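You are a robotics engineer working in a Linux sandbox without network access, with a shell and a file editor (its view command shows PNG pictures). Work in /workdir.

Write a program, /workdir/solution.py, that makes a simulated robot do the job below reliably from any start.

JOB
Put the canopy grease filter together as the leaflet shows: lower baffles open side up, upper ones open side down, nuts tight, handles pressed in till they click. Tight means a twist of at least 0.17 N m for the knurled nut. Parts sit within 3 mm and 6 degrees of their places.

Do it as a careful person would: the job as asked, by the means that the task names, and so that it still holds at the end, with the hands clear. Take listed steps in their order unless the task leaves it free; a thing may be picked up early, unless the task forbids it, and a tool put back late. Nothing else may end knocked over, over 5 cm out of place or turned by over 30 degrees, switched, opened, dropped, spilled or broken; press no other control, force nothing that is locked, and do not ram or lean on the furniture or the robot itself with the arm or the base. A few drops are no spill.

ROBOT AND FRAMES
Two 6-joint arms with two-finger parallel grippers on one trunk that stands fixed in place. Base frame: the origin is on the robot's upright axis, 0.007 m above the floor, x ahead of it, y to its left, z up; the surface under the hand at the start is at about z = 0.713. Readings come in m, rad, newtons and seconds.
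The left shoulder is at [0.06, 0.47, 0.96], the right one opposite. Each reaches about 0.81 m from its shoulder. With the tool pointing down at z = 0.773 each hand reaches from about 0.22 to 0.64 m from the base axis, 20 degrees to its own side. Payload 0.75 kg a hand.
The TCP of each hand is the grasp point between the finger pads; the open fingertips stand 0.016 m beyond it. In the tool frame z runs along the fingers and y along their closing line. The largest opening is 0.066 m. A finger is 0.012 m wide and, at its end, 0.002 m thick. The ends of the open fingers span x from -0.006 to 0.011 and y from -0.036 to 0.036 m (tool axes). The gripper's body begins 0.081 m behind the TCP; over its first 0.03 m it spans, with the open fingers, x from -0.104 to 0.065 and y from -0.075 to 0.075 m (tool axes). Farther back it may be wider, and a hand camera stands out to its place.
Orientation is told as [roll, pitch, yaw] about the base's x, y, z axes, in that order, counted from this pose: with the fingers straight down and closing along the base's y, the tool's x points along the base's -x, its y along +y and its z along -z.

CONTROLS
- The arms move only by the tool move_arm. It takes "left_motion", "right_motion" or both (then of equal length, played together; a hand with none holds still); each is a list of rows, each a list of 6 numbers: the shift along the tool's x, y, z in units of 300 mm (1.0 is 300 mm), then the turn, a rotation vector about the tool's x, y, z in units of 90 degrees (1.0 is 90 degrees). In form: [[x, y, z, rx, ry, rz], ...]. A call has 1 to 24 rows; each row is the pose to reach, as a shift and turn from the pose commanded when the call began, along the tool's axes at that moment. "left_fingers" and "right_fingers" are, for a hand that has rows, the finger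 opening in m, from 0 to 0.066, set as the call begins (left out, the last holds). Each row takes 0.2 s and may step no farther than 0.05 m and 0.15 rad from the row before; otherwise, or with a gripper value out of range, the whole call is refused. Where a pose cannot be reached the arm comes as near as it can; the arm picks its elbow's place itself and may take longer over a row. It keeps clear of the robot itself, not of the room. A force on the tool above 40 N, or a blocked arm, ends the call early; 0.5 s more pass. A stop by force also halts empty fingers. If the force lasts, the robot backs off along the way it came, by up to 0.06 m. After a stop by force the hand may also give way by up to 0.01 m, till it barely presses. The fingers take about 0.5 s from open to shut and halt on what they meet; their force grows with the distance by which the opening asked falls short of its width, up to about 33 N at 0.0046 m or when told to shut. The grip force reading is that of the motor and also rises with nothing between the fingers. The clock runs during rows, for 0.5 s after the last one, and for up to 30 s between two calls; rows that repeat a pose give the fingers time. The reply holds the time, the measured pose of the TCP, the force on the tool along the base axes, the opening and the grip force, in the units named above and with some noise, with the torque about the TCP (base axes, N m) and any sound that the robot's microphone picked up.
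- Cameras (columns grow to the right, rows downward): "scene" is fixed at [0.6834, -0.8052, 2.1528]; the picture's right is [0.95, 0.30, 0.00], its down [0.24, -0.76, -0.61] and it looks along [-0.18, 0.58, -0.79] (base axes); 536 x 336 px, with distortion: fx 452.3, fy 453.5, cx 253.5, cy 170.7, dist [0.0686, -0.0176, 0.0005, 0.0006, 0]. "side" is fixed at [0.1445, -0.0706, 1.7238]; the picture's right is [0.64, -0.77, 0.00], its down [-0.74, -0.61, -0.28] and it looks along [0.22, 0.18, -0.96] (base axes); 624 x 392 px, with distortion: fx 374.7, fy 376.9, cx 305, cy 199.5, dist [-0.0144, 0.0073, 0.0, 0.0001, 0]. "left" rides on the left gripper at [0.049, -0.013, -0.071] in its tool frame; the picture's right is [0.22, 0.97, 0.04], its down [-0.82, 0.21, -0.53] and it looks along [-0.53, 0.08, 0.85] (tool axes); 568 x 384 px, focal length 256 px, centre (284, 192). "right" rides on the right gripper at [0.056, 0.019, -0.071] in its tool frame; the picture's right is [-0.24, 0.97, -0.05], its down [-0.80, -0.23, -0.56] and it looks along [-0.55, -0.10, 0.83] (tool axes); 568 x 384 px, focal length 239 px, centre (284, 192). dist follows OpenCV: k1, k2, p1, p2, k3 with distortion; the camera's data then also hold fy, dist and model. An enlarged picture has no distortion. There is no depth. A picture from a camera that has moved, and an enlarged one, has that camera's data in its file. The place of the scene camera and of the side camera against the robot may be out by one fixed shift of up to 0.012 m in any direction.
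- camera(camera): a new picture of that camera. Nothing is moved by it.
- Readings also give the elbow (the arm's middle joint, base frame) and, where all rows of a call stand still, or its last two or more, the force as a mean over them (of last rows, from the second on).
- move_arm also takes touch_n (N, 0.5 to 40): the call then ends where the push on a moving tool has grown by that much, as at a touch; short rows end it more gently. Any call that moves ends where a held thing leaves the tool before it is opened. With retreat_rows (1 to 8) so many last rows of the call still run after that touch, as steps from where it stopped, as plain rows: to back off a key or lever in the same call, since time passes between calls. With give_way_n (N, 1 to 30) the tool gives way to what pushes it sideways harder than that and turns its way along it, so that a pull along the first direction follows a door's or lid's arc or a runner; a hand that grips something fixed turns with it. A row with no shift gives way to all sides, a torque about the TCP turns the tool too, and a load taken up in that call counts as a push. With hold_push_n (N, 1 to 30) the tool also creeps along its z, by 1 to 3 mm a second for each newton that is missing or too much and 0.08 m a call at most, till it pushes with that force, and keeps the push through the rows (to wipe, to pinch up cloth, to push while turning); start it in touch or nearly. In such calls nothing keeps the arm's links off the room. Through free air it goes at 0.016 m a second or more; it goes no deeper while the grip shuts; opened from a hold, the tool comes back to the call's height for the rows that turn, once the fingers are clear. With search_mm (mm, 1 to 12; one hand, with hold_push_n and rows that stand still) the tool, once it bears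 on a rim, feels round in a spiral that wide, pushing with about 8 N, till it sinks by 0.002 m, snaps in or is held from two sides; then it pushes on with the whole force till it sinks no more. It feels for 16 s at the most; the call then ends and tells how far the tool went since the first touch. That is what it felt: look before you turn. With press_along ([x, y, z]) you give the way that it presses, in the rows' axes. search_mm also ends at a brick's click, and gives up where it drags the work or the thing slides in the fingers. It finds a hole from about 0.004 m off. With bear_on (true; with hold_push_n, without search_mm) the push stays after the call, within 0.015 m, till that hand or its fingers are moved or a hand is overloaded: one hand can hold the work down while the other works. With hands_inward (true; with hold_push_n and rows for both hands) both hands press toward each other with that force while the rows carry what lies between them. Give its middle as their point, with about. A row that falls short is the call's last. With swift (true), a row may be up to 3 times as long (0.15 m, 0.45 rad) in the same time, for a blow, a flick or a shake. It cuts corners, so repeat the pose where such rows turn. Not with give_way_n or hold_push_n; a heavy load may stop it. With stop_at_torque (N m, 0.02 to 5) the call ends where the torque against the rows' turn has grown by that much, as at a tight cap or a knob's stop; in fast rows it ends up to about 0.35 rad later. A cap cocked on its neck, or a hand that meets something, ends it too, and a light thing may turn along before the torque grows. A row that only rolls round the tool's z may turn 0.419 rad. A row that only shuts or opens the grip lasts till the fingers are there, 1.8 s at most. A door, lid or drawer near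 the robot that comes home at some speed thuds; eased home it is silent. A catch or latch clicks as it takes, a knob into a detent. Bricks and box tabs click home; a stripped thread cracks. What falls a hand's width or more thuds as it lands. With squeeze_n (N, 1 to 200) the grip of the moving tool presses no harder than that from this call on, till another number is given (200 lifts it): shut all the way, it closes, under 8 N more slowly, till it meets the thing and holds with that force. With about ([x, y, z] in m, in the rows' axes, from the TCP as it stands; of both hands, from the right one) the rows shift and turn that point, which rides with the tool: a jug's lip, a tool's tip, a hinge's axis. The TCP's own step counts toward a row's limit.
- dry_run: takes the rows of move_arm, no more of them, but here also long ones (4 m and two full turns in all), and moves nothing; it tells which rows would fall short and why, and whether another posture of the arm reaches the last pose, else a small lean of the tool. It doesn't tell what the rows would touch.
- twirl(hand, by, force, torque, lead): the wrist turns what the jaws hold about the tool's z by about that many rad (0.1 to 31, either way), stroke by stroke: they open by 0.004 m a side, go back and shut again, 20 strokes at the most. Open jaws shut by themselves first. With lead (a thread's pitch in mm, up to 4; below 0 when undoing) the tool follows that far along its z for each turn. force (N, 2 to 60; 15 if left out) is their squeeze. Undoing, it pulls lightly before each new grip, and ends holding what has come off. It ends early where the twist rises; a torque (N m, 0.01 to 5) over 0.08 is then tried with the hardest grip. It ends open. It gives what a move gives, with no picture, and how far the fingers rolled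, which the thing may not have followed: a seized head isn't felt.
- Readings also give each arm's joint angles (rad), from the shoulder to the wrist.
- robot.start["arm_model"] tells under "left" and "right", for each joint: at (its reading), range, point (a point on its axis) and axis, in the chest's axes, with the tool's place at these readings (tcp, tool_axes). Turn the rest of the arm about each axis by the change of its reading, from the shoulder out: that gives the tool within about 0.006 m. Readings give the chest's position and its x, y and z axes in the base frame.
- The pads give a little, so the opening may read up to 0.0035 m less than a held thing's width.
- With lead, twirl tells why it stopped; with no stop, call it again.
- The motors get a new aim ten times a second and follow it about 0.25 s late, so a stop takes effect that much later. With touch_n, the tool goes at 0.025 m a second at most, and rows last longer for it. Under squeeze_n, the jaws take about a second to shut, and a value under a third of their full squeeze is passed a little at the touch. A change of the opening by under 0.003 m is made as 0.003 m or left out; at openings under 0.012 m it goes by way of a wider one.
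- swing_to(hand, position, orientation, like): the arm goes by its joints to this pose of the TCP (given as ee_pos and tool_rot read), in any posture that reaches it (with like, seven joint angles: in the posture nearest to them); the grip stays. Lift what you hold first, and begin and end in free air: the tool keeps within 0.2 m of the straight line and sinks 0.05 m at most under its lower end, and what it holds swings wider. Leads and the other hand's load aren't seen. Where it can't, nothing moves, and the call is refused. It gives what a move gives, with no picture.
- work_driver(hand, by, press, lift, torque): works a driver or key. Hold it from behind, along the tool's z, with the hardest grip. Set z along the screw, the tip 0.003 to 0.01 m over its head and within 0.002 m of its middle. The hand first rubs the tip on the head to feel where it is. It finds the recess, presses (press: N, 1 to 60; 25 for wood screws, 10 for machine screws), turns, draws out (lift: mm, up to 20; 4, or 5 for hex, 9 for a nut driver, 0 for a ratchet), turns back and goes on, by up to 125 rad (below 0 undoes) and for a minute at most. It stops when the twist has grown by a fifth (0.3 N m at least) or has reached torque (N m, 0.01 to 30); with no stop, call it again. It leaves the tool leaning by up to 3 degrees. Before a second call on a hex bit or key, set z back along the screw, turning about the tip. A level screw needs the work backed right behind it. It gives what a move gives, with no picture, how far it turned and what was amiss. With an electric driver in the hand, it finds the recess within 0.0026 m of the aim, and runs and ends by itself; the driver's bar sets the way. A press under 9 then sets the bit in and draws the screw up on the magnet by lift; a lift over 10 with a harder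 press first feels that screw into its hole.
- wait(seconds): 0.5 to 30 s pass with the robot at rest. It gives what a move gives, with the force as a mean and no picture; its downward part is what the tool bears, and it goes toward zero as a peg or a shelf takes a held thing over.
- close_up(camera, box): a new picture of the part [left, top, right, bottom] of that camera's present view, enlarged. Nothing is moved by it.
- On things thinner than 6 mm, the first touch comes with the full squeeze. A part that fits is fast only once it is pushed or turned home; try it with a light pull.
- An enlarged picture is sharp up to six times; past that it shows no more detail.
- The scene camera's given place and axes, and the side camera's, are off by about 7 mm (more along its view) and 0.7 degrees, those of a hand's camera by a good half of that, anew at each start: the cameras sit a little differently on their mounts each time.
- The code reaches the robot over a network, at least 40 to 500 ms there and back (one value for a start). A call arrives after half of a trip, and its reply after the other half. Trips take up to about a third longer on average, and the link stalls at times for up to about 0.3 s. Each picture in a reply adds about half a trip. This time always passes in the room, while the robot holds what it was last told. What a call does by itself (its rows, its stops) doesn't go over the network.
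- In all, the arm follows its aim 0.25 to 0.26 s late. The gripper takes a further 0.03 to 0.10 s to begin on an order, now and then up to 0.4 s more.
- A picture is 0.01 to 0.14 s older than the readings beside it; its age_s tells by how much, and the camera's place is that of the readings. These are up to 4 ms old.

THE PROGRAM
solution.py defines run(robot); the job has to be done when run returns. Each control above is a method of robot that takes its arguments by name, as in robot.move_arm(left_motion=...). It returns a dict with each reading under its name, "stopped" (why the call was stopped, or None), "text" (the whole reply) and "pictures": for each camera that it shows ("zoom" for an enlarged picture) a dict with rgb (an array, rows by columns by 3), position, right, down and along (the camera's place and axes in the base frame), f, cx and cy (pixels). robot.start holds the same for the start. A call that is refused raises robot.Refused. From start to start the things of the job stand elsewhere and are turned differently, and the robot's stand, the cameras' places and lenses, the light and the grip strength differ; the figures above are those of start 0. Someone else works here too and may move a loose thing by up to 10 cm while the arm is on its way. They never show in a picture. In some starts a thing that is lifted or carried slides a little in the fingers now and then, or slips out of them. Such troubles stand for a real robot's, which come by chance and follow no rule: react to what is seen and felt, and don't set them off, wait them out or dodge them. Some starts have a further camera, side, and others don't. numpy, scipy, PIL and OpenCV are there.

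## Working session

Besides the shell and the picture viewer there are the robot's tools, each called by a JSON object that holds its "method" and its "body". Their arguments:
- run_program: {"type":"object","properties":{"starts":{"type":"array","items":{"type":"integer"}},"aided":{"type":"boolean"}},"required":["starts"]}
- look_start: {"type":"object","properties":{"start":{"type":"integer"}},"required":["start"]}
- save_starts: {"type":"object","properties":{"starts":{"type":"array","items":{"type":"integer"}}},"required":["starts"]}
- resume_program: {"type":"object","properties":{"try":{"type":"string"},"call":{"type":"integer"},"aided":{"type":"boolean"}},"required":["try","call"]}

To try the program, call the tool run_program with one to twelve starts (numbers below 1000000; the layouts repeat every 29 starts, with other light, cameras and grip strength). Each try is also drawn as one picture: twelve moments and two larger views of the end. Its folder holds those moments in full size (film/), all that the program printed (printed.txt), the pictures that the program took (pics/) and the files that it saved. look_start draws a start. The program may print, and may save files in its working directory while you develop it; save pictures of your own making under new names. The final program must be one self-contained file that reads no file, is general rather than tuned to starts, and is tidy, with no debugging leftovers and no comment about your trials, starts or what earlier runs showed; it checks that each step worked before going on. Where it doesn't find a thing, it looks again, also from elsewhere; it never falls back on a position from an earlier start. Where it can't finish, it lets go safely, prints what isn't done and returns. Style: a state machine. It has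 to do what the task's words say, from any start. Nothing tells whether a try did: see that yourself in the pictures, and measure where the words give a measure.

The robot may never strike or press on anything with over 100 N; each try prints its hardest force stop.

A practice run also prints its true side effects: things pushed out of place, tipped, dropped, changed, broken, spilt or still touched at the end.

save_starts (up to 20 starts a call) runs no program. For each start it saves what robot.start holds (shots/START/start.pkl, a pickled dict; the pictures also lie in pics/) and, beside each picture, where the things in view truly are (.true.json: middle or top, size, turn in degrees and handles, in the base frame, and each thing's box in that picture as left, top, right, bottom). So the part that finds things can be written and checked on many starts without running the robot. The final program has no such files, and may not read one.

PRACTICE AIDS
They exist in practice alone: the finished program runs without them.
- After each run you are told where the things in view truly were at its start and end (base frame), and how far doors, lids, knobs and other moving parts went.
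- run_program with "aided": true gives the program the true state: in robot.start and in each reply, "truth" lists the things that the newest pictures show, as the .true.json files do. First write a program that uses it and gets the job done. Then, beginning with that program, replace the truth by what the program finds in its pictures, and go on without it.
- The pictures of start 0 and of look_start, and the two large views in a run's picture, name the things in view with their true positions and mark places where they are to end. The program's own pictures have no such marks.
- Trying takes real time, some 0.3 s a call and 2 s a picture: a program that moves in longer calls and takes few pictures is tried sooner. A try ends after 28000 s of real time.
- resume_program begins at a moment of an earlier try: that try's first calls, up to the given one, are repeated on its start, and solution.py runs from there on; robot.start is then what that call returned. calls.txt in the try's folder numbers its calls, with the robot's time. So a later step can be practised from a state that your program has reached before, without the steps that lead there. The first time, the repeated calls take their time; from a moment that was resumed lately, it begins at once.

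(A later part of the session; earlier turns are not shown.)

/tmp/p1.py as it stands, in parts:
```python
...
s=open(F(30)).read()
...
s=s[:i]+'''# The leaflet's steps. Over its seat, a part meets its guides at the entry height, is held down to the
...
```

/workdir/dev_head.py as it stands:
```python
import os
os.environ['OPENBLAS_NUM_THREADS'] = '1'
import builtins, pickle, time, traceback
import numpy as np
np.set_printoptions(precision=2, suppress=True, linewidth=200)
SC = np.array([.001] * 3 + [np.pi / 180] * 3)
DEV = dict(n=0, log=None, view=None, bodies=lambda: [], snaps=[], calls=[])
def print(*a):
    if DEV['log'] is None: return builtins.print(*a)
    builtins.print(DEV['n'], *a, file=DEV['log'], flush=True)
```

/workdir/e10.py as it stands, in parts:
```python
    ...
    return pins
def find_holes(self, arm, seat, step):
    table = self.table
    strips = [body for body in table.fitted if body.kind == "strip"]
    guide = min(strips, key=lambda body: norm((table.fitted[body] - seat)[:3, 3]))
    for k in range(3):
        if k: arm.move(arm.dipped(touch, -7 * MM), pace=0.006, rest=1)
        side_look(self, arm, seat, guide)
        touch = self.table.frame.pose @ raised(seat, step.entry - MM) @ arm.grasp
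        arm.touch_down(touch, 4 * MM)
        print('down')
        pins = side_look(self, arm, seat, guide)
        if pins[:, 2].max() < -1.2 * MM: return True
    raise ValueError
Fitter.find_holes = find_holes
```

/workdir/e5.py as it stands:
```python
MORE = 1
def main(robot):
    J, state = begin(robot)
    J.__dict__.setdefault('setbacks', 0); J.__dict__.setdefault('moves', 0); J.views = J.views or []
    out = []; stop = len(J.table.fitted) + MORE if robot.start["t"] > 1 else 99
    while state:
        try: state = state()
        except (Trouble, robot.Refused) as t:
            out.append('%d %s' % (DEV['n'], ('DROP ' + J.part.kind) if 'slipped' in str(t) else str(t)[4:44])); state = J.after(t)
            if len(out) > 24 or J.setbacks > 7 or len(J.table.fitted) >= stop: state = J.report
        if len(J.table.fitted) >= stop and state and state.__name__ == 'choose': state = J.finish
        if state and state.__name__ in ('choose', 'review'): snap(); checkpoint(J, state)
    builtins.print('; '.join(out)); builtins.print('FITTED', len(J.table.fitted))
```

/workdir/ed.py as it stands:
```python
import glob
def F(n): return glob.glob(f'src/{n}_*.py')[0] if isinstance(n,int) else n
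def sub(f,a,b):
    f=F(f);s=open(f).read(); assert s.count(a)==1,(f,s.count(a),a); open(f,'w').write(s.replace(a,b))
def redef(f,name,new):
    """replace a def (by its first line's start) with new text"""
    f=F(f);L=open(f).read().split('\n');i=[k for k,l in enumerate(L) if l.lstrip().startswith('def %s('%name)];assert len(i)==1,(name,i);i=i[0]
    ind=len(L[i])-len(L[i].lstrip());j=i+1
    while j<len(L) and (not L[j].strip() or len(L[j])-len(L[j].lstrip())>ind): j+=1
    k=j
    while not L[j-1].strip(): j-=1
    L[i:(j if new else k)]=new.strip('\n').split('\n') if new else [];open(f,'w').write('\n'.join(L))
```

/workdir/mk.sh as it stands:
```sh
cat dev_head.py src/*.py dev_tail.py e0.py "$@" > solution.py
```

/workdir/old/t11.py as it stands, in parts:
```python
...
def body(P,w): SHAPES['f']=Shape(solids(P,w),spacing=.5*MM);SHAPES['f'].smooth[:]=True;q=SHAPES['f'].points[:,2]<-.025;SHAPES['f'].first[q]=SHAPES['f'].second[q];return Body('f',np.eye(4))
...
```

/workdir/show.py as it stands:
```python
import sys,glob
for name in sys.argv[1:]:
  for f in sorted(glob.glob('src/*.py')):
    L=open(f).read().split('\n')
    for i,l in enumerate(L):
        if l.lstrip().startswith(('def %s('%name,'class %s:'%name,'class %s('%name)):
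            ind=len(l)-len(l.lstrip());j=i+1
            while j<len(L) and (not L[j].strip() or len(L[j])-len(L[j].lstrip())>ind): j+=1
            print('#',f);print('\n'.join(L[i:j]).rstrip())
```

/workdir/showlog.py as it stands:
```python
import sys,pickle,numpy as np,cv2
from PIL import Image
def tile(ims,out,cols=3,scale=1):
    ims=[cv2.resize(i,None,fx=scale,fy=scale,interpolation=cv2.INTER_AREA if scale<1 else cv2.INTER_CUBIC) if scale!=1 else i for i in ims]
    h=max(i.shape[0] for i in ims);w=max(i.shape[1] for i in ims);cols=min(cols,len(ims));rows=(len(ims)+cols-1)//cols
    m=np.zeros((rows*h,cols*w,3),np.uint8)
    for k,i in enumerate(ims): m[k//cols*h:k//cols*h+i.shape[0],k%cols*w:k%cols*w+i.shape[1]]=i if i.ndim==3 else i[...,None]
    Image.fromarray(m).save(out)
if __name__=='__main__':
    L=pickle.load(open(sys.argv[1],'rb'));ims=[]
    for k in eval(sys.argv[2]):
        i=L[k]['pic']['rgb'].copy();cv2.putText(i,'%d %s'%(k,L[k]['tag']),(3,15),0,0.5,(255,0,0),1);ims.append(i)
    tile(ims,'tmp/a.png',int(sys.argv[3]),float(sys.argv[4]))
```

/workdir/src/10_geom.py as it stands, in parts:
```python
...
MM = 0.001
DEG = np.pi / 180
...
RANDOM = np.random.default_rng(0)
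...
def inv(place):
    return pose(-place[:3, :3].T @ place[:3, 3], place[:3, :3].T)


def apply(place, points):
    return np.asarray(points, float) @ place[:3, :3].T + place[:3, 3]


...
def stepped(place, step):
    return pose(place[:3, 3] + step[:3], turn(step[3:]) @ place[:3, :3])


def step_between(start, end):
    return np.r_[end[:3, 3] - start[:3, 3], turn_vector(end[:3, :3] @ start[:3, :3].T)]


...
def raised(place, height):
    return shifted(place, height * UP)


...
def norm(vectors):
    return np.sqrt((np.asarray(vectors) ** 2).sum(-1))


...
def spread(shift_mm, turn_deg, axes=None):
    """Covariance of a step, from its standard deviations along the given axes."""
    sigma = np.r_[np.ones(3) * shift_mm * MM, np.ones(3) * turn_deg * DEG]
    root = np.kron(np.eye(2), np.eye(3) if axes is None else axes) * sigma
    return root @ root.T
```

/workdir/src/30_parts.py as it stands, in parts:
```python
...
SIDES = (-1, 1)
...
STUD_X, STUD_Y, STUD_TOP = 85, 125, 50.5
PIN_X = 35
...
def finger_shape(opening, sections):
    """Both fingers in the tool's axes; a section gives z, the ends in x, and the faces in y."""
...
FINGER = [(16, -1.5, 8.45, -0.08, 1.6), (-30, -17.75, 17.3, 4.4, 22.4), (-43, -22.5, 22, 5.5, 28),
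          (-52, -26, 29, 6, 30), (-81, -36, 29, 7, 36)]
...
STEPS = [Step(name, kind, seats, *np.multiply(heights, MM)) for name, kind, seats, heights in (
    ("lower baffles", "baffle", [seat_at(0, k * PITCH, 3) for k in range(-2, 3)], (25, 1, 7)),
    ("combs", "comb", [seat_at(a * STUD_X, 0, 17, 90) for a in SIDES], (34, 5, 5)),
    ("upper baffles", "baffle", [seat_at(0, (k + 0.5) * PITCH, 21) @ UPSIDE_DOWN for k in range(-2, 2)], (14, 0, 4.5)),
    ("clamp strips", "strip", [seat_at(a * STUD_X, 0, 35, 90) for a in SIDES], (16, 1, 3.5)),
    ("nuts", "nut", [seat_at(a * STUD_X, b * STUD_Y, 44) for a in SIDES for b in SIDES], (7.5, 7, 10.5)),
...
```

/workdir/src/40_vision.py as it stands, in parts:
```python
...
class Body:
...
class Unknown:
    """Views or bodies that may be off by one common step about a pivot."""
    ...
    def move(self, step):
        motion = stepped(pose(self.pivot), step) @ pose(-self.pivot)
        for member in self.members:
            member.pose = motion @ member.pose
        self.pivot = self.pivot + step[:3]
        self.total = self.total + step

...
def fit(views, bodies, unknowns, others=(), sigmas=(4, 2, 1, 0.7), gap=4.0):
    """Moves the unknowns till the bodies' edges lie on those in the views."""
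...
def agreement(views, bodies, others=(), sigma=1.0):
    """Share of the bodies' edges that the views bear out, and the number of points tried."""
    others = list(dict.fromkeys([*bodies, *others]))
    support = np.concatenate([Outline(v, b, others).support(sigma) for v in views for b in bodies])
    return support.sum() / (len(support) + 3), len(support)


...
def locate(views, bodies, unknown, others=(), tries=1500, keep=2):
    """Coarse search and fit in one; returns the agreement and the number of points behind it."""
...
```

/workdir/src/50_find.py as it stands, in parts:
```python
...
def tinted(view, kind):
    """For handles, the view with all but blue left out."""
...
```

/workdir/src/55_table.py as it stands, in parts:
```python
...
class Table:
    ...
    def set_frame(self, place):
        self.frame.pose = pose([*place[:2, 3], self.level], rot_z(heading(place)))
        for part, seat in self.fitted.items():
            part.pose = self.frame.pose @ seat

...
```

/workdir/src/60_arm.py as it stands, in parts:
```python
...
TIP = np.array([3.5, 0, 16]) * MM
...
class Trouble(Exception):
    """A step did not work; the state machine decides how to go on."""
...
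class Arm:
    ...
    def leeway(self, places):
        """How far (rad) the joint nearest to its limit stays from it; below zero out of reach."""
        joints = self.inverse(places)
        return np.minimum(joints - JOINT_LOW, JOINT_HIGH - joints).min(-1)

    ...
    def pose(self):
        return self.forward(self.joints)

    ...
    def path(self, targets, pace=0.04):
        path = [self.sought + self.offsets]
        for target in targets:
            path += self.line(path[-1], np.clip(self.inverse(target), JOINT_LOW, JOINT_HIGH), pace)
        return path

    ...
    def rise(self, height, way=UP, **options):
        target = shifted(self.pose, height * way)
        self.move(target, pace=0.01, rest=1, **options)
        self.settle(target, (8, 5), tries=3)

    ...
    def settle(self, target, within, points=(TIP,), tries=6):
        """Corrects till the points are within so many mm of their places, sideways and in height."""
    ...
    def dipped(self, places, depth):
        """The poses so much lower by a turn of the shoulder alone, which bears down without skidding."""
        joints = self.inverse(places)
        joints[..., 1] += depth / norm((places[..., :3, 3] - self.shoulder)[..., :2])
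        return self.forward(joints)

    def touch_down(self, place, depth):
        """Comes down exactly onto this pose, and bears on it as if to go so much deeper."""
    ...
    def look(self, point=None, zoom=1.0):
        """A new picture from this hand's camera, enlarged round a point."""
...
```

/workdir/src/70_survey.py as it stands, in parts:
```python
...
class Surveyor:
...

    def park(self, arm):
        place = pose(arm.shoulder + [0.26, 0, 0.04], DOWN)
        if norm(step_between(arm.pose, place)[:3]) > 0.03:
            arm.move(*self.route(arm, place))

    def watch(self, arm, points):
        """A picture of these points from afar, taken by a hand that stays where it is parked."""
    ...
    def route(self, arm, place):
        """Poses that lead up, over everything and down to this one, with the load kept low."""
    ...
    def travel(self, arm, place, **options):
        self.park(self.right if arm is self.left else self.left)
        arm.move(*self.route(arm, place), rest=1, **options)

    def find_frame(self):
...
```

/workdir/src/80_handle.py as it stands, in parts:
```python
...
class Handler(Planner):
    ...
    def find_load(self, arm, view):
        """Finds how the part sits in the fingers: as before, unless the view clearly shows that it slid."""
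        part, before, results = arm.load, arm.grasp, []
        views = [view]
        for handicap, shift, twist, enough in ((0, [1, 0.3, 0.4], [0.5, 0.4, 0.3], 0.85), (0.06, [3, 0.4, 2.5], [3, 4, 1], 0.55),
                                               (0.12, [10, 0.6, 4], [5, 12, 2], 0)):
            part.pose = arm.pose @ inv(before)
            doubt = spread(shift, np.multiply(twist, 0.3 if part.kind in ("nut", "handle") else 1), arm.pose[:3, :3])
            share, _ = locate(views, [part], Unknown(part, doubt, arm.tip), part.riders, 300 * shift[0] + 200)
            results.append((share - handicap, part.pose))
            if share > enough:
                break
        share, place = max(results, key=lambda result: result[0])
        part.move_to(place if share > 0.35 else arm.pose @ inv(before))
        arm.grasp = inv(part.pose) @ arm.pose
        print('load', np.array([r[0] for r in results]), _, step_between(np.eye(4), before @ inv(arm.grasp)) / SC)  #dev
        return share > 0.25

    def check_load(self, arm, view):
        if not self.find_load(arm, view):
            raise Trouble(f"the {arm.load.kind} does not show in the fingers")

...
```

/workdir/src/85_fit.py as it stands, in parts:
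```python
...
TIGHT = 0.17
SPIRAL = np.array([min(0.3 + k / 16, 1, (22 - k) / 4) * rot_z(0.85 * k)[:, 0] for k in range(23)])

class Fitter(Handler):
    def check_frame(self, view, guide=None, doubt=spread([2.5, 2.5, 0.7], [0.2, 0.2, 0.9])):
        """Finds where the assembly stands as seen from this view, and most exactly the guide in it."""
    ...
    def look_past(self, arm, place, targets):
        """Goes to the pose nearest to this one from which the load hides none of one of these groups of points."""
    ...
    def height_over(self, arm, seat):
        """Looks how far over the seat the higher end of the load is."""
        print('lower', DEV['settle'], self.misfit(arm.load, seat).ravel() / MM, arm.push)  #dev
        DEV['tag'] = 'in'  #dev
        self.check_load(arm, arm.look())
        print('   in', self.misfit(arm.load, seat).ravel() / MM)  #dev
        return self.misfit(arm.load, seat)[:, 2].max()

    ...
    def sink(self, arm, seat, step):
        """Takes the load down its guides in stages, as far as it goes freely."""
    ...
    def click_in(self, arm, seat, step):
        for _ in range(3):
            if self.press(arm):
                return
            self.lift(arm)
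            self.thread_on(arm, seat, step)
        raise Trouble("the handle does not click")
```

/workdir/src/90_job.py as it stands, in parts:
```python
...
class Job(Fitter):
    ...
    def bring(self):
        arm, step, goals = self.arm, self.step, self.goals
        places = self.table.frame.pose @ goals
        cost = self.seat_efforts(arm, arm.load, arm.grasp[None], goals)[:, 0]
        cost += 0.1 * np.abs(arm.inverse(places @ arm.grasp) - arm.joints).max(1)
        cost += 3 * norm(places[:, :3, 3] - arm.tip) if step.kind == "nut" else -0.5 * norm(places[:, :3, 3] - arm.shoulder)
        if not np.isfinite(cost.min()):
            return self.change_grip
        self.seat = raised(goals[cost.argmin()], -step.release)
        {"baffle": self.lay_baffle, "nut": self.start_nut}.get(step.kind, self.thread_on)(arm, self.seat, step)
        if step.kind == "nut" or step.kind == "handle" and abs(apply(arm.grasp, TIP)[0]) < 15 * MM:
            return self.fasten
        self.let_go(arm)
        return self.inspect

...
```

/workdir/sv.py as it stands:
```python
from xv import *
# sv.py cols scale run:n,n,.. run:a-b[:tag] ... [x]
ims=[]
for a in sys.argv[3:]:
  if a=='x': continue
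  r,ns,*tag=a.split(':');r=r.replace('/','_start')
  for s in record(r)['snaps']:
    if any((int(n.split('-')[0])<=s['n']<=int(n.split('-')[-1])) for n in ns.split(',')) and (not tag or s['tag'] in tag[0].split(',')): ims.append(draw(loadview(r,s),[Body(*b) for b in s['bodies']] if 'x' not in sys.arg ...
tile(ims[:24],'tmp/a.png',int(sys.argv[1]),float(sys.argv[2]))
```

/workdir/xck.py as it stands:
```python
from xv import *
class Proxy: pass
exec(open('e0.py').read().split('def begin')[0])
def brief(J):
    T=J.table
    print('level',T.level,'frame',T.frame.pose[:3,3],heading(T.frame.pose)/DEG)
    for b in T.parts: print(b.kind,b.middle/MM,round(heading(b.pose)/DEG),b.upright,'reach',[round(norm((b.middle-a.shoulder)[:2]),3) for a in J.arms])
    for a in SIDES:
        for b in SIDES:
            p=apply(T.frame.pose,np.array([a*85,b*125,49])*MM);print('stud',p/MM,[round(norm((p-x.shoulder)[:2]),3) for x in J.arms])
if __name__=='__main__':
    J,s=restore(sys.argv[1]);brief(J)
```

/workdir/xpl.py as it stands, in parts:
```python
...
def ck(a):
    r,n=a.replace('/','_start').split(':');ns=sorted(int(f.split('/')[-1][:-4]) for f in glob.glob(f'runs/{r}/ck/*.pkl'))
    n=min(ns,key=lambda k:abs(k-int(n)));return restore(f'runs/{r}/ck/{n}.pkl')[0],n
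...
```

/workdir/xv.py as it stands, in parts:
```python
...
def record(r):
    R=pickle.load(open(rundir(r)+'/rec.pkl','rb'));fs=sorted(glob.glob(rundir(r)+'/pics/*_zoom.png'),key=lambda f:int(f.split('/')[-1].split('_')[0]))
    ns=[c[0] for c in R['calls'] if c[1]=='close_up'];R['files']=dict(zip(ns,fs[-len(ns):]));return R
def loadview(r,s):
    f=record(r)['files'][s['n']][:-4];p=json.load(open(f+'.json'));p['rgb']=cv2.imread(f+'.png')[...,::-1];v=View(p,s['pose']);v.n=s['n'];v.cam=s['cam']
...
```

```bash
cd /workdir && cat xv.py | head -30; cat > /tmp/t.py <<'EOF'
import sys; sys.path.insert(0,'.')
from xv import *
r='044_start8'; S={s['n']:s for s in record(r)['snaps']}
from xpl import ck
J=ck('040/8:947'); J=J[0] if isinstance(J,tuple) else J
for a,b in ((16,18),(23,24),(26,27),(32,33),(41,42)):
    own,side=loadview(r,S[a]),loadview(r,S[b])
    B=[Body(*x) for x in S[a]['bodies']]
    tool=own.pose@inv(J.left.mount)
    part=min((x for x in B if x.kind=='handle'),key=lambda x:norm(x.middle-tool[:3,3]))
    strip=min((x for x in B if x.kind=='strip'),key=lambda x:norm(x.middle-tool[:3,3]))
    fingers=Body('fingers',tool,finger_shape(0.011,FINGER))
    p0=part.pose
    for name,views,tries in (('both',[own,side],1500),('side',[side],1500)):
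        part.pose=p0
        u=Unknown(part,spread([1.5,0.7,1.5],[4,4,1.5],part.pose[:3,:3]),apply(tool,TIP))
        res=locate(views,[part],u,[strip,fingers],tries,3)
        if name=='side': fit([own,side],[part],[u],[strip,fingers],(2,1,.7))
        pins=apply(inv(strip.pose)@part.pose,np.array([[-35,0,-6.6],[35,0,-6.6]])*MM)/MM-[0,0,8]
        print(a,name,np.array([agreement([v],[part],[strip,fingers])[0] for v in (own,side)]),u.total/SC,pins.ravel())
EOF
python /tmp/t.py
```

```text
import glob,sys
for f in ['dev_head.py']+sorted(glob.glob('src/*.py')): exec(compile(open(f).read(),f,'exec'))
import json
from showlog import tile
def rundir(r): return sorted(glob.glob(f'runs/{r}*' if '_' not in str(r) else f'runs/{r}'))[-1]
import functools
@functools.lru_cache(4)
def record(r):
    R=pickle.load(open(rundir(r)+'/rec.pkl','rb'));fs=sorted(glob.glob(rundir(r)+'/pics/*_zoom.png'),key=lambda f:int(f.split('/')[-1].split('_')[0]))
    ns=[c[0] for c in R['calls'] if c[1]=='close_up'];R['files']=dict(zip(ns,fs[-len(ns):]));return R
def loadview(r,s):
    f=record(r)['files'][s['n']][:-4];p=json.load(open(f+'.json'));p['rgb']=cv2.imread(f+'.png')[...,::-1];v=View(p,s['pose']);v.n=s['n'];v.cam=s['cam']
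    v.free=cv2.resize(np.unpackbits(s['free'],1)[:,:v.size[0]//4],tuple(v.size),interpolation=cv2.INTER_NEAREST);return v
def draw(view,bodies,text='',s=1,labels=None):
    im=cv2.resize(view.rgb,None,fx=s,fy=s,interpolation=cv2.INTER_CUBIC)
    fr=cv2.resize(view.free,None,fx=s,fy=s,interpolation=cv2.INTER_NEAREST)
    im[(fr==0)]=np.minimum(im[fr==0].astype(int)+[0,0,40],255)
    for k,b in enumerate(bodies):
        o=Outline(view,b,bodies,3.0)
        for p,g in zip(o.pixels,o.support()):
            x,y=((p+.5)*s).astype(int);im[y:y+1,x:x+1]=(0,255,0) if g>.5 else (255,0,0)
        if labels and len(o): cv2.putText(im,labels[k],tuple((o.pixels.mean(0)*s).astype(int).tolist()),0,0.4,(0,0,255),1)
    cv2.putText(im,text,(3,15),0,0.5,(255,0,255),1);return im
16 both [0.78 0.55] [-1.5   0.58  2.94 -3.78 -9.57 -0.76] [ 35.04  -6.32  11.72 -34.88  -5.23  14.92]
16 side [0.78 0.57] [-1.58  0.56  3.06 -3.69 -9.85 -0.57] [ 35.13  -6.38  11.98 -34.8   -5.34  14.96]
23 both [0.78 0.78] [-0.12 -0.23  2.39  4.   -0.88  0.83] [ 36.05  -1.     5.42 -33.78  -2.47   0.71]
23 side [0.77 0.8 ] [-0.15 -0.24  2.4   4.16 -1.04  0.83] [ 36.11  -1.     5.53 -33.7   -2.55   0.63]
26 both [0.77 0.82] [-0.05  0.13  0.23 -0.24  0.18 -0.03] [ 36.22  -2.74  10.57 -33.66  -4.06   6.73]
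26 side [0.77 0.82] [-0.05  0.14  0.23 -0.22  0.15 -0.02] [ 36.24  -2.75  10.58 -33.64  -4.08   6.71]
32 both [0.75 0.79] [-0.17  0.16  0.31  0.07  0.92 -0.15] [ 34.01  -2.81   0.58 -35.99  -2.66   0.88]
32 side [0.77 0.8 ] [-0.14  0.15  0.32  0.15  1.07 -0.21] [ 34.03  -2.79   0.64 -35.97  -2.58   0.85]
41 both [0.76 0.79] [ 0.02  0.04  0.23  0.04 -0.25  0.08] [ 35.03   0.19  -4.25 -34.97   0.2   -4.41]
41 side [0.77 0.79] [ 0.01  0.05  0.23  0.07 -0.32  0.09] [ 35.05   0.17  -4.23 -34.95   0.16  -4.44]
```

```bash
cd /workdir && sed -i 's/\[4,4,1.5\]/[3,8,1.2]/; s/(.side.,\[side\],1500))/("own",[own],1500))/; s/((16,18),(23,24),(26,27),(32,33),(41,42))/((16,18),(23,24),(32,33))/' /tmp/t.py && python /tmp/t.py; grep "load" runs/044_start8/log.txt | head -5 | sed 's/  */ /g'; python sv.py 2 1 044/8:11,16
```

```text
16 both [0.77 0.51] [-1.24  0.57  2.22 -4.91 -8.97 -0.85] [ 34.35  -6.49  10.29 -35.49  -4.99  14.82]
16 own [0.78 0.31] [-0.41  0.53  0.98 -5.82 -0.9  -1.81] [ 33.39  -3.04   7.51 -36.27  -0.87  14.02]
23 both [0.78 0.79] [-0.14 -0.26  2.43  4.1  -0.95  0.86] [ 36.07  -0.98   5.52 -33.75  -2.5    0.69]
23 own [0.81 0.59] [-0.14 -0.14  1.55  3.05 -0.31  0.44] [ 35.66  -0.92   3.92 -34.25  -2.     0.43]
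32 both [0.76 0.78] [-0.16  0.16  0.31  0.05  0.91 -0.17] [ 34.    -2.82   0.57 -36.    -2.67   0.89]
32 own [0.81 0.68] [-0.09 -0.05 -0.14 -0.01  0.11 -0.33] [ 33.79  -3.4    0.12 -36.21  -3.06   0.44]
11 load [0.45 0.54] 151 [ 0.38 0.85 -5.06 0.78 -0.66 -0.23]
15 load [0.64 0.6 ] 152 [ 0.02 -0.01 -0.24 0.01 -0. 0. ]
16 load [0.65 0.6 ] 150 [-0.03 0.06 -0.2 0.01 -0. 0. ]
23 load [0.74 0.7 ] 142 [ 0.04 -0.12 0.05 -0.06 0.02 0.04]
26 load [0.77 0.72] 151 [ 0.05 -0.02 -0.13 -0.02 0.01 -0.05]
```

View /workdir/tmp/a.png

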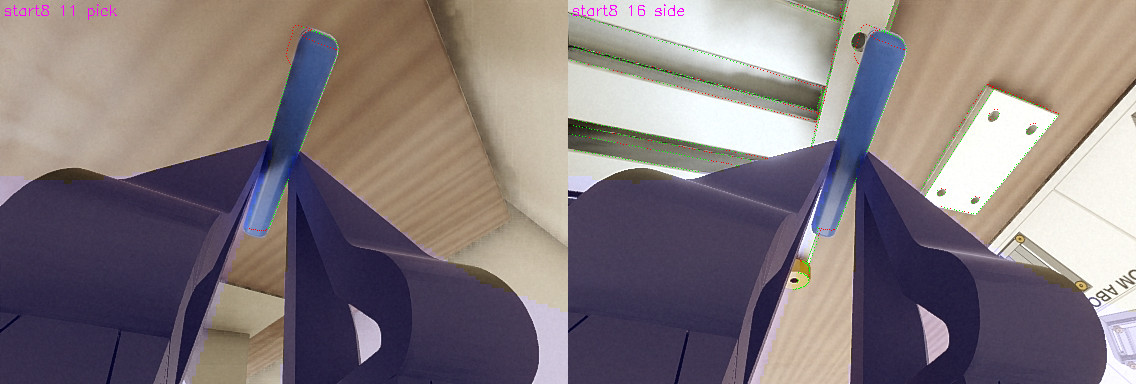

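```bash
cd /workdir && cat > /tmp/t.py <<'EOF'
import sys; sys.path.insert(0,'.')
from xv import *
r='044_start8'; S={s['n']:s for s in record(r)['snaps']}
from xpl import ck
J=ck('040/8:947'); J=J[0] if isinstance(J,tuple) else J
for a,b in ((16,18),(23,24),(32,33)):
    own,side=loadview(r,S[a]),loadview(r,S[b])
    B=[Body(*x) for x in S[a]['bodies']]
    tool=own.pose@inv(J.left.mount)
    part=min((x for x in B if x.kind=='handle'),key=lambda x:norm(x.middle-tool[:3,3]))
    strip=min((x for x in B if x.kind=='strip'),key=lambda x:norm(x.middle-tool[:3,3]))
    fingers=Body('fingers',tool,finger_shape(0.011,FINGER))
    p0=part.pose
    for name,views in (('both',[own,side]),('tint',[own,tinted(side,'handle')])):
      part.pose=p0
      for rep,sc in enumerate((1,.5,.25)):
        u=Unknown(part,spread(np.array([2.5,1,3])*sc,np.array([7,5,1.5])*sc,part.pose[:3,:3]),apply(tool,TIP))
        res=locate(views if rep<2 else [own,side],[part],u,[strip,fingers],3000,3)
        pins=apply(inv(strip.pose)@part.pose,np.array([[-35,0,-6.6],[35,0,-6.6]])*MM)/MM-[0,0,8]
        print(a,name,np.array([agreement([v],[part],[strip,fingers])[0] for v in (own,side)]),u.total/SC,pins.ravel())
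EOF
python /tmp/t.py
```

```text
16 both [0.82 0.7 ] [ -2.32   0.35   5.04  -0.27 -11.48   0.11] [ 36.97  -5.88  16.27 -33.02  -5.95  15.02]
16 both [0.81 0.7 ] [-0.02 -0.05  0.02 -0.06 -0.22 -0.05] [ 36.89  -6.    16.29 -33.1   -6.02  15.09]
16 both [0.81 0.71] [-0.01  0.01  0.02  0.03  0.08  0.01] [ 36.91  -5.94  16.31 -33.08  -5.97  15.09]
16 tint [0.72 0.58] [ -1.87   0.68   3.17  -3.57 -12.85  -0.87] [ 35.33  -7.8   12.63 -34.61  -6.63  15.34]
16 tint [0.78 0.59] [-0.38 -0.01  1.24  2.12 -0.26  0.51] [ 36.45  -7.14  15.19 -33.55  -6.65  15.31]
16 tint [0.81 0.7 ] [-0.18 -0.09  0.55  1.17  1.26  0.41] [ 36.91  -6.07  16.28 -33.08  -6.07  15.09]
23 both [0.78 0.78] [-0.13 -0.25  2.42  4.08 -0.99  0.84] [ 36.07  -1.03   5.51 -33.75  -2.52   0.7 ]
23 both [0.78 0.8 ] [-0.   -0.05 -0.02  0.07  0.01  0.01] [ 36.05  -1.02   5.54 -33.76  -2.52   0.65]
23 both [0.77 0.79] [-0.01  0.04 -0.   -0.05 -0.1   0.01] [ 36.07  -1.04   5.51 -33.75  -2.56   0.67]
23 tint [0.78 0.55] [-0.07 -0.19  1.48  2.73 -4.87  0.05] [ 35.6   -3.49   3.92 -34.31  -4.34   0.49]
23 tint [0.78 0.57] [-0.02 -0.02  0.07  0.18  0.17  0.03] [ 35.66  -3.36   4.1  -34.24  -4.25   0.46]
23 tint [0.76 0.78] [-0.18  0.06  0.91  0.91  3.41  0.67] [ 36.02  -1.16   5.4  -33.82  -2.61   0.87]
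32 both [0.75 0.79] [-0.17  0.14  0.35  0.09  0.95 -0.15] [ 33.99  -2.79   0.63 -36.01  -2.65   0.91]
32 both [0.76 0.8 ] [ 0.02  0.01 -0.02  0.02 -0.02 -0.04] [ 34.01  -2.84   0.62 -35.99  -2.65   0.88]
32 both [0.76 0.8 ] [-0.   -0.01  0.01  0.02  0.09 -0.01] [ 34.    -2.8    0.65 -36.    -2.6    0.89]
32 tint [0.76 0.62] [-0.05  0.2  -0.95 -2.23  0.66 -0.66] [ 32.92  -3.43  -2.07 -37.01  -2.68   0.99]
32 tint [0.77 0.6 ] [ 0.01 -0.04 -0.04 -0.13 -0.03 -0.02] [ 32.81  -3.48  -2.19 -37.11  -2.69   1.04]
32 tint [0.77 0.77] [-0.1  -0.01  1.17  2.11  0.    0.39] [ 33.88  -3.05   0.28 -36.11  -2.75   0.93]
```

```bash
cd /workdir && cat > /tmp/p.py <<'EOF'
import sys; sys.path.insert(0,'.')
from ed import *
redef(85,'find_holes','''
    def find_holes(self, arm, seat, step):
        """Bears down lightly and, if need be, stirs; tells whether both ends have gone on."""
        touch = self.table.frame.pose @ raised(seat, step.entry - MM) @ arm.grasp
        arm.touch_down(touch, 5 * MM)
        for radius in (0, 1.5 * MM, 2.5 * MM):
            if radius:
                arm.move(*arm.dipped(pose(radius * SPIRAL) @ touch, 5 * MM), rest=1)
            if self.height_over(arm, seat) < step.entry - 2.5 * MM:
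                return True
            if np.ptp(self.misfit(arm.load, seat)[:, 2]) > 10 * MM:
                break
        return False
''')
redef(85,'thread_on','''
    def come_over(self, arm, seat, height, guide, span, level):
        """Looks at both ends of the guide, so far from the seat's middle and so high, and brings the load over the seat."""
        frame = self.table.frame
        marks = [[(end * span + x * MM, y * MM, level) for x in (-12, 12) for y in (-12, 0, 12)] for end in SIDES]
        self.table.set_frame(frame.pose)
        above = frame.pose @ raised(seat, height + 4 * MM) @ arm.grasp
        self.check_frame(self.look_past(arm, above, apply(frame.pose @ seat, np.array(marks))), guide)
        arm.move(*self.route(arm, frame.pose @ raised(seat, height) @ arm.grasp), rest=1)

    def thread_on(self, arm, seat, step):
        """Lowers a comb or strip over its two studs."""
        frame, part = self.table.frame, arm.load
        for _ in range(4):
            self.come_over(arm, seat, step.entry + 12 * MM, frame, STUD_Y, step.entry)
            self.line_up(arm, doubt=SLIGHT_DOUBT)
            if self.find_holes(arm, seat, step):
                return self.sink(arm, seat, step)
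            arm.rise(step.entry + 10 * MM - self.misfit(part, seat)[:, 2].min())
            if arm.leeway(frame.pose @ raised(seat, step.release) @ arm.grasp) < 0:
                break
        raise Trouble(f"the {part.kind} does not go on")

    def find_pins(self, arm, seat, strip):
        """Finds the held handle from its own hand's picture and the idle hand's, which shows pins and holes."""
        table, handle = self.table, arm.load
        fingers = Body("fingers", arm.pose, finger_shape(arm.opening, FINGER))
        DEV['tag'] = 'pins'  #dev
        own = arm.look()
        self.check_frame(own, strip, SLIGHT_DOUBT)
        field = np.array(list(itertools.product((-70, 0, 70), (-40, 0, 40), (-20, 45)))) * MM
        side = self.watch(self.other(arm), apply(table.frame.pose @ seat, field))
        share, _ = locate([side], table.assembly, Unknown(side, spread(6, 0.5), handle.middle), [handle, fingers])
        print('  side', round(share, 2), _)  #dev
        if share < 0.4:
            return self.check_load(arm, own)
        fit([side], [strip], [Unknown(side, spread(0.5, 0.1), handle.middle)], [*table.bodies, fingers], (2, 1, 0.7))
        results = []
        for scale in (0.25, 1, 2):
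            handle.pose = arm.pose @ inv(arm.grasp)
            unknown = Unknown(handle, scale ** 2 * spread([2.5, 0.8, 2.5], [6, 6, 1.5], arm.pose[:3, :3]), arm.tip)
            results.append((locate([own, side], [handle], unknown, [strip, fingers], 3000, 3)[0], handle.pose))
            if results[-1][0] > 0.78 - 0.1 * scale:
                break
        share, place = max(results, key=lambda result: result[0])
        if share < 0.4:
            return self.check_load(arm, own)
        print('  pins', np.array([r[0] for r in results]), step_between(np.eye(4), arm.grasp @ inv(arm.pose) @ place) / SC, (apply(inv(table.frame.pose @ seat) @ place, np.array([[-35, 0, -6.6], [35, 0, -6.6]]) * MM) / MM - [[-35, 0, 0], [35, 0, 0]]).ravel())  #dev
        handle.pose, arm.grasp = place, inv(place) @ arm.pose

    def set_handle(self, arm, seat, step):
        """Sets the pins down on the strip, corrected each time by what they missed their holes by, till they go in."""
        frame, fitted, handle = self.table.frame, self.table.fitted, arm.load
        strip = min((body for body in fitted if body.kind == "strip"), key=lambda body: norm((fitted[body] - seat)[:3, 3]))
        self.come_over(arm, seat, step.entry + 10 * MM, strip, PIN_X, 0)
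        self.find_pins(arm, seat, strip)
        drift = np.zeros(6)
        for attempt in range(9):
            scatter = attempt * RANDOM.normal(size=6) * [0.1 * MM, 0.1 * MM, 0, 0, 0, 0.1 * DEG]
            touch = frame.pose @ stepped(raised(seat, step.entry), scatter - drift) @ arm.grasp
            if arm.leeway(touch) < 0:
                break
            arm.touch_down(touch, 5 * MM)
            self.find_pins(arm, seat, strip)
            misfit = self.misfit(handle, seat)
            if misfit[:, 2].max() < step.entry - 1.2 * MM and norm(misfit[:, :2]).max() < 2 * MM:
                return
            drift += np.clip(step_between(seat, inv(frame.pose) @ handle.pose), -0.03, 0.03) * [0.5, 0.5, 0, 0, 0, 0.5]
            drift[:2] = np.clip(drift[:2], -2.5 * MM, 2.5 * MM)
        raise Trouble("the handle's pins don't find their holes")
''')
sub(85,'''SPIRAL =''','''SLIGHT_DOUBT = spread([0.6, 0.6, 0.4], [0.1, 0.1, 0.25])
SPIRAL =''')
redef(85,'line_up','''
    def line_up(self, arm, **options):
        """Finds the load and the assembly in one picture."""
        DEV['tag'] = 'over'  #dev
        view = arm.look()
        self.check_load(arm, view)
        self.check_frame(view, **options)
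''')
sub(85,'''            self.thread_on(arm, seat, step)
        raise Trouble("the handle does not click")''','''            self.set_handle(arm, seat, step)
        raise Trouble("the handle does not click")''')
sub(90,'''{"baffle": self.lay_baffle, "nut": self.start_nut}.get(step.kind, self.thread_on)(arm, self.seat, step)''',
'''ways = {"baffle": self.lay_baffle, "nut": self.start_nut, "handle": self.set_handle}
        ways.get(step.kind, self.thread_on)(arm, self.seat, step)''')
sub(70,'''    def park(self, arm):''','''    def other(self, arm):
        return self.right if arm is self.left else self.left

    def park(self, arm):''')
sub(70,'''        self.park(self.right if arm is self.left else self.left)
        arm.move(*self.route(arm, place), rest=1, **options)
''','''        self.park(self.other(arm))
        arm.move(*self.route(arm, place), rest=1, **options)
        arm.settle(place, (15, 15), tries=2)
''')
sub(80,'''        views = [view]
''','')
sub(80,'share, _ = locate(views, [part], Unknown(part, doubt','share, _ = locate([view], [part], Unknown(part, doubt')
EOF
python /tmp/p.py; sed -i 's/^MORE = .*/MORE = 2/' e5.py; sh mk.sh e5.py
cat > lp.sh <<'EOF'
# lp.sh run/start [pattern] : compact log
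grep -E "${2:-==|pins|Setback|<|inspect|Not done|put tog}" runs/$(echo $1 | sed 's/\//_start/')/log.txt | sed 's/np.float64//g;s/\(\.[0-9]\)[0-9]*/\1/g;s/  */ /g;s/\[ /[/g;s/ \]/]/g' | cut -c1-${3:-150}
EOF
```

```text
(no output)
```

{"method": "resume_program", "body": {"try": "040_start8", "call": 947}}

```text
start 8: the program ran to its end; ended at 1786 s after 123 calls; force stops 0; side effects: none; picture: runs/045_start8/film.png
truly, at the start (base frame, m): 
truly, at the end (base frame, m): filter frame middle [0.399, 0.215, 0.75], turned -94.0 degrees; baffle middle [0.397, 0.166, 0.735], turned -93.0 degrees; baffle middle [0.403, 0.262, 0.735], turned 86.0 degrees; baffle middle [0.405, 0.31, 0.735], turned 86.0 degrees; baffle middle [0.394, 0.118, 0.735], turned -94.0 degrees; baffle middle [0.4, 0.214, 0.735], turned -94.0 degrees; baffle middle [0.4, 0.239, 0.754], turned 86.0 degrees; baffle middle [0.395, 0.143, 0.754], turned 87.0 degrees; baffle middle [0.404, 0.287, 0.754], turned 87.0 degrees; baffle middle [0.397, 0.191, 0.754], turned 87.0 degrees; spacer comb middle [0.484, 0.209, 0.752], turned -94.0 degrees; clamp bar middle [0.484, 0.209, 0.765], turned -94.0 degrees; spacer comb middle [0.314, 0.22, 0.752], turned -94.0 degrees; clamp bar middle [0.315, 0.22, 0.765], turned -94.0 degrees; filter handle middle [0.484, 0.209, 0.78], turned -94.0 degrees; filter handle middle [0.315, 0.22, 0.78], turned 86.0 degrees

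FITTED 19
calls 123 real 288 cpu 13
```

{"method": "resume_program", "body": {"try": "028_start15", "call": 1030}}

```text
start 15: the program ran to its end; ended at 1936 s after 82 calls; force stops 0; side effects: none; picture: runs/046_start15/film.png
truly, at the start (base frame, m): 
truly, at the end (base frame, m): filter frame middle [0.387, 0.198, 0.746], turned -94.0 degrees; baffle middle [0.383, 0.151, 0.731], turned -94.0 degrees; baffle middle [0.386, 0.199, 0.731], turned -94.0 degrees; baffle middle [0.38, 0.102, 0.731], turned -94.0 degrees; baffle middle [0.393, 0.293, 0.731], turned -94.0 degrees; baffle middle [0.39, 0.246, 0.731], turned 86.0 degrees; baffle middle [0.39, 0.27, 0.75], turned 86.0 degrees; baffle middle [0.385, 0.174, 0.75], turned 87.0 degrees; baffle middle [0.382, 0.126, 0.75], turned 87.0 degrees; baffle middle [0.388, 0.222, 0.75], turned 87.0 degrees; spacer comb middle [0.302, 0.203, 0.748], turned -94.0 degrees; clamp bar middle [0.472, 0.192, 0.761], turned -94.0 degrees; spacer comb middle [0.471, 0.192, 0.748], turned -93.0 degrees; clamp bar middle [0.301, 0.204, 0.761], turned -94.0 degrees; filter handle middle [0.472, 0.192, 0.776], turned 86.0 degrees; filter handle middle [0.301, 0.204, 0.776], turned -94.0 degrees

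FITTED 19
calls 82 real 201 cpu 6
```

```bash
cd /workdir && sh lp.sh 045/8; sh lp.sh 046/15
```

```text
0 == fetch handles 2.8 left [0.7 0.5] [0. 0. 18.4] [0. 0.1 -0.9]
17 pins [0.6 0.7] [0.4 2.6 0.6 9.2 -1.7 -0.4] [-0.3 4.5 6.3 -0.3 3.6 7.6]
23 pins [0.7] [-0.1 -0.1 0.0 -0.3 0.1 0.2] [-0.2 -0.1 -3.9 -0.2 0.0 -3.8]
26 < move_arm snap
29 == fetch handles 0.0 left [0.5 0.3] [0. 0. 26.4] [0. 0. 1.]
38 == turn [-0. 0. -1.] [0.0 0.7 -0.7]
54 == fetch handles 7.0 left [0.5 0.3] [0. -4.4 22.2] [0. -1. 0.]
67 == fetch handles 3.2 left [0.5 0.3] [35. 0.3 1.1] [0. -0.7 -0.6]
86 pins [0.7] [-0.0 -0.1 -0.0 -0.4 -0.3 0.5] [0.3 1.6 5.7 0.2 2.6 5.5]
92 pins [0.7] [-0.0 0.2 0.3 0.5 0.3 -0.3] [0.0 -0.4 -0.6 0.0 -0.5 -0.8]
98 pins [0.7] [-0.0 0.0 -0.0 -0.1 -0.0 0.1] [-0.1 -0.0 -1.4 -0.1 0.5 -1.3]
106 inspect handle 0.5 485 [-0.8 0.4 0.5 -0.9 0.4 0.0] -1.6
119 < move_arm snap
123 The filter is put together.
0 == fetch handles 3.2 left [0.5 0.4] [35. 0.3 1.1] [0. -0.7 -0.6]
16 pins [0.7 0.7] [-0.1 0.2 -0.0 0.3 -0.0 0.8] [0.9 7.2 7.1 0.9 8.3 7.2]
22 pins [0.7 0.7] [-0.7 -0.5 -0.1 -0.6 0.8 0.0] [-0.7 -0.7 -1.9 -0.7 -0.7 -2.5]
30 inspect handle 0.3 525 [0.4 1.2 0.2 -0.0 1.2 -0.5] 2.1
42 < move_arm snap
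45 == fetch handles 0.1 left [0.5 0.1] [0. 0. 18.2] [0.1 0. -0.9]
59 pins [0.7] [-0.0 -0.2 -0.3 -0.4 -0.7 0.0] [3.0 2.0 5.2 3.0 2.2 6.2]
65 pins [0.7] [0.0 0.0 -0.2 -0.1 -0.0 0.1] [0.5 0.6 -0.8 0.5 0.9 -0.7]
71 pins [0.7 0.7] [0.0 -0.1 0.1 -0.3 -0.2 0.1] [0.4 0.6 -3.0 0.4 0.4 -2.6]
78 < move_arm snap
82 The filter is put together.
```

```bash
cd /workdir && grep -n "tinted" src/*.py | cut -c1-190; cat > /tmp/t.py <<'EOF'
import sys; sys.path.insert(0,'.')
from xv import *
for r,lo,hi in (('045_start8',100,106),('046_start15',24,30),('028_start15',1098,1120),('028_start4',1188,1210)):
    S=[s for s in record(r)['snaps'] if lo<=s['n']<=hi]
    V=[loadview(r,s) for s in S]
    B=[Body(*x) for x in S[-1]['bodies']]
    fr=B[0]
    for v,s in zip(V,S): v.pose=fr.pose@inv(s['bodies'][0][1])@v.pose
    rest=[b for b in B if b.kind!='handle']
    for seat in STEPS[-1].seats:
      for name in ('plain','tint'):
        part=Body('handle',fr.pose@seat)
        u=Unknown(part,spread([.8,.5,2],[2,.7,.2],part.pose[:3,:3]))
        res=locate([tinted(v,'handle') if name=='tint' else v for v in V],[part],u,rest,500)
        print(r,len(V),name,round(res[0],2),res[1],u.total/SC)
EOF
python /tmp/t.py; python show.py likeness confirm
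```

```text
src/50_find.py:113:def tinted(view, kind):
src/50_find.py:147:    outlines = [Outline(tinted(view, body.kind), body, others) for view in views]
src/55_table.py:79:        shown, unknown = [tinted(view, body.kind) for view in best], Unknown(body, doubt, body.middle)
src/55_table.py:141:            shown = [tinted(view, tint) for view in views]
src/55_table.py:166:        locate([tinted(view, part.kind) for view in views], [part], Unknown(part, doubt, part.middle), others, 500)
src/85_fit.py:45:        share, _ = locate([tinted(view, part.kind) for view in views], [part], unknown, self.table.bodies, 500)
045_start8 3 plain 0.8 494 [ 0.07  0.61  1.39  0.39 -0.61 -0.02]
045_start8 3 tint 0.54 490 [-0.89  0.6   0.35  0.44  1.65 -0.02]
045_start8 3 plain 0.92 116 [-0.11 -0.65  0.33 -0.09 -0.57 -0.01]
045_start8 3 tint 0.69 111 [ 0.09 -0.26  0.79  0.04 -0.02  0.03]
046_start15 3 plain 0.73 537 [-0.73  1.11  1.46  0.17 -0.24 -0.54]
046_start15 3 tint 0.4 532 [ 0.41  1.59 -0.29 -0.06 -2.36 -0.35]
046_start15 3 plain 0.32 175 [-0.28 -0.23 -4.96  0.03 -1.63 -0.01]
046_start15 3 tint 0.05 196 [-0.01  0.    0.4   0.02  0.09 -0.  ]
# src/50_find.py
def likeness(views, body, others, sigma=1.3):
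    """From 0 to 1: how well the views bear out both the long and the short edges of a body."""
    outlines = [Outline(tinted(view, body.kind), body, others) for view in views]
    support = np.concatenate([outline.support(sigma) for outline in outlines])
    along = body.shape.along[np.concatenate([outline.index for outline in outlines]), :2]
    if body.kind == "nut":
        axes = [unit(view.project(body.middle) - view.project(body.pose[:3, 3])) for view in views]
        along = np.concatenate([np.c_[outline.run @ axis, outline.across @ axis] for outline, axis in zip(outlines, axes)])
    return np.sqrt(np.prod([support[group].sum() / (group.sum() + 2) for group in np.abs(along.T) > 0.7]))
# src/55_table.py
    def confirm(self, part, views):
        """Refines where a part lies; tells whether it is there at all."""
        before, others = part.pose, self.near(part)
        doubt = spread([2.5, 2.5, 0.6], [0.3, 0.3, 1.5]) if self.lies_flat(part) else spread([2, 2, 1], [1, 0.5, 2], part.pose[:3, :3])
        locate([tinted(view, part.kind) for view in views], [part], Unknown(part, doubt, part.middle), others, 500)
        share = likeness(views, part, others)
        if len(views) == 1 or share < .6: print('confirm', part.kind, round(share, 2), step_between(before, part.pose) / SC)  #dev
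        if share < 0.45:
            part.pose = before
        return share >= 0.45Traceback (most recent call last):
  File "/tmp/t.py", line 6, in <module>
    B=[Body(*x) for x in S[-1]['bodies']]
                         ~^^^^
IndexError: list index out of range
```

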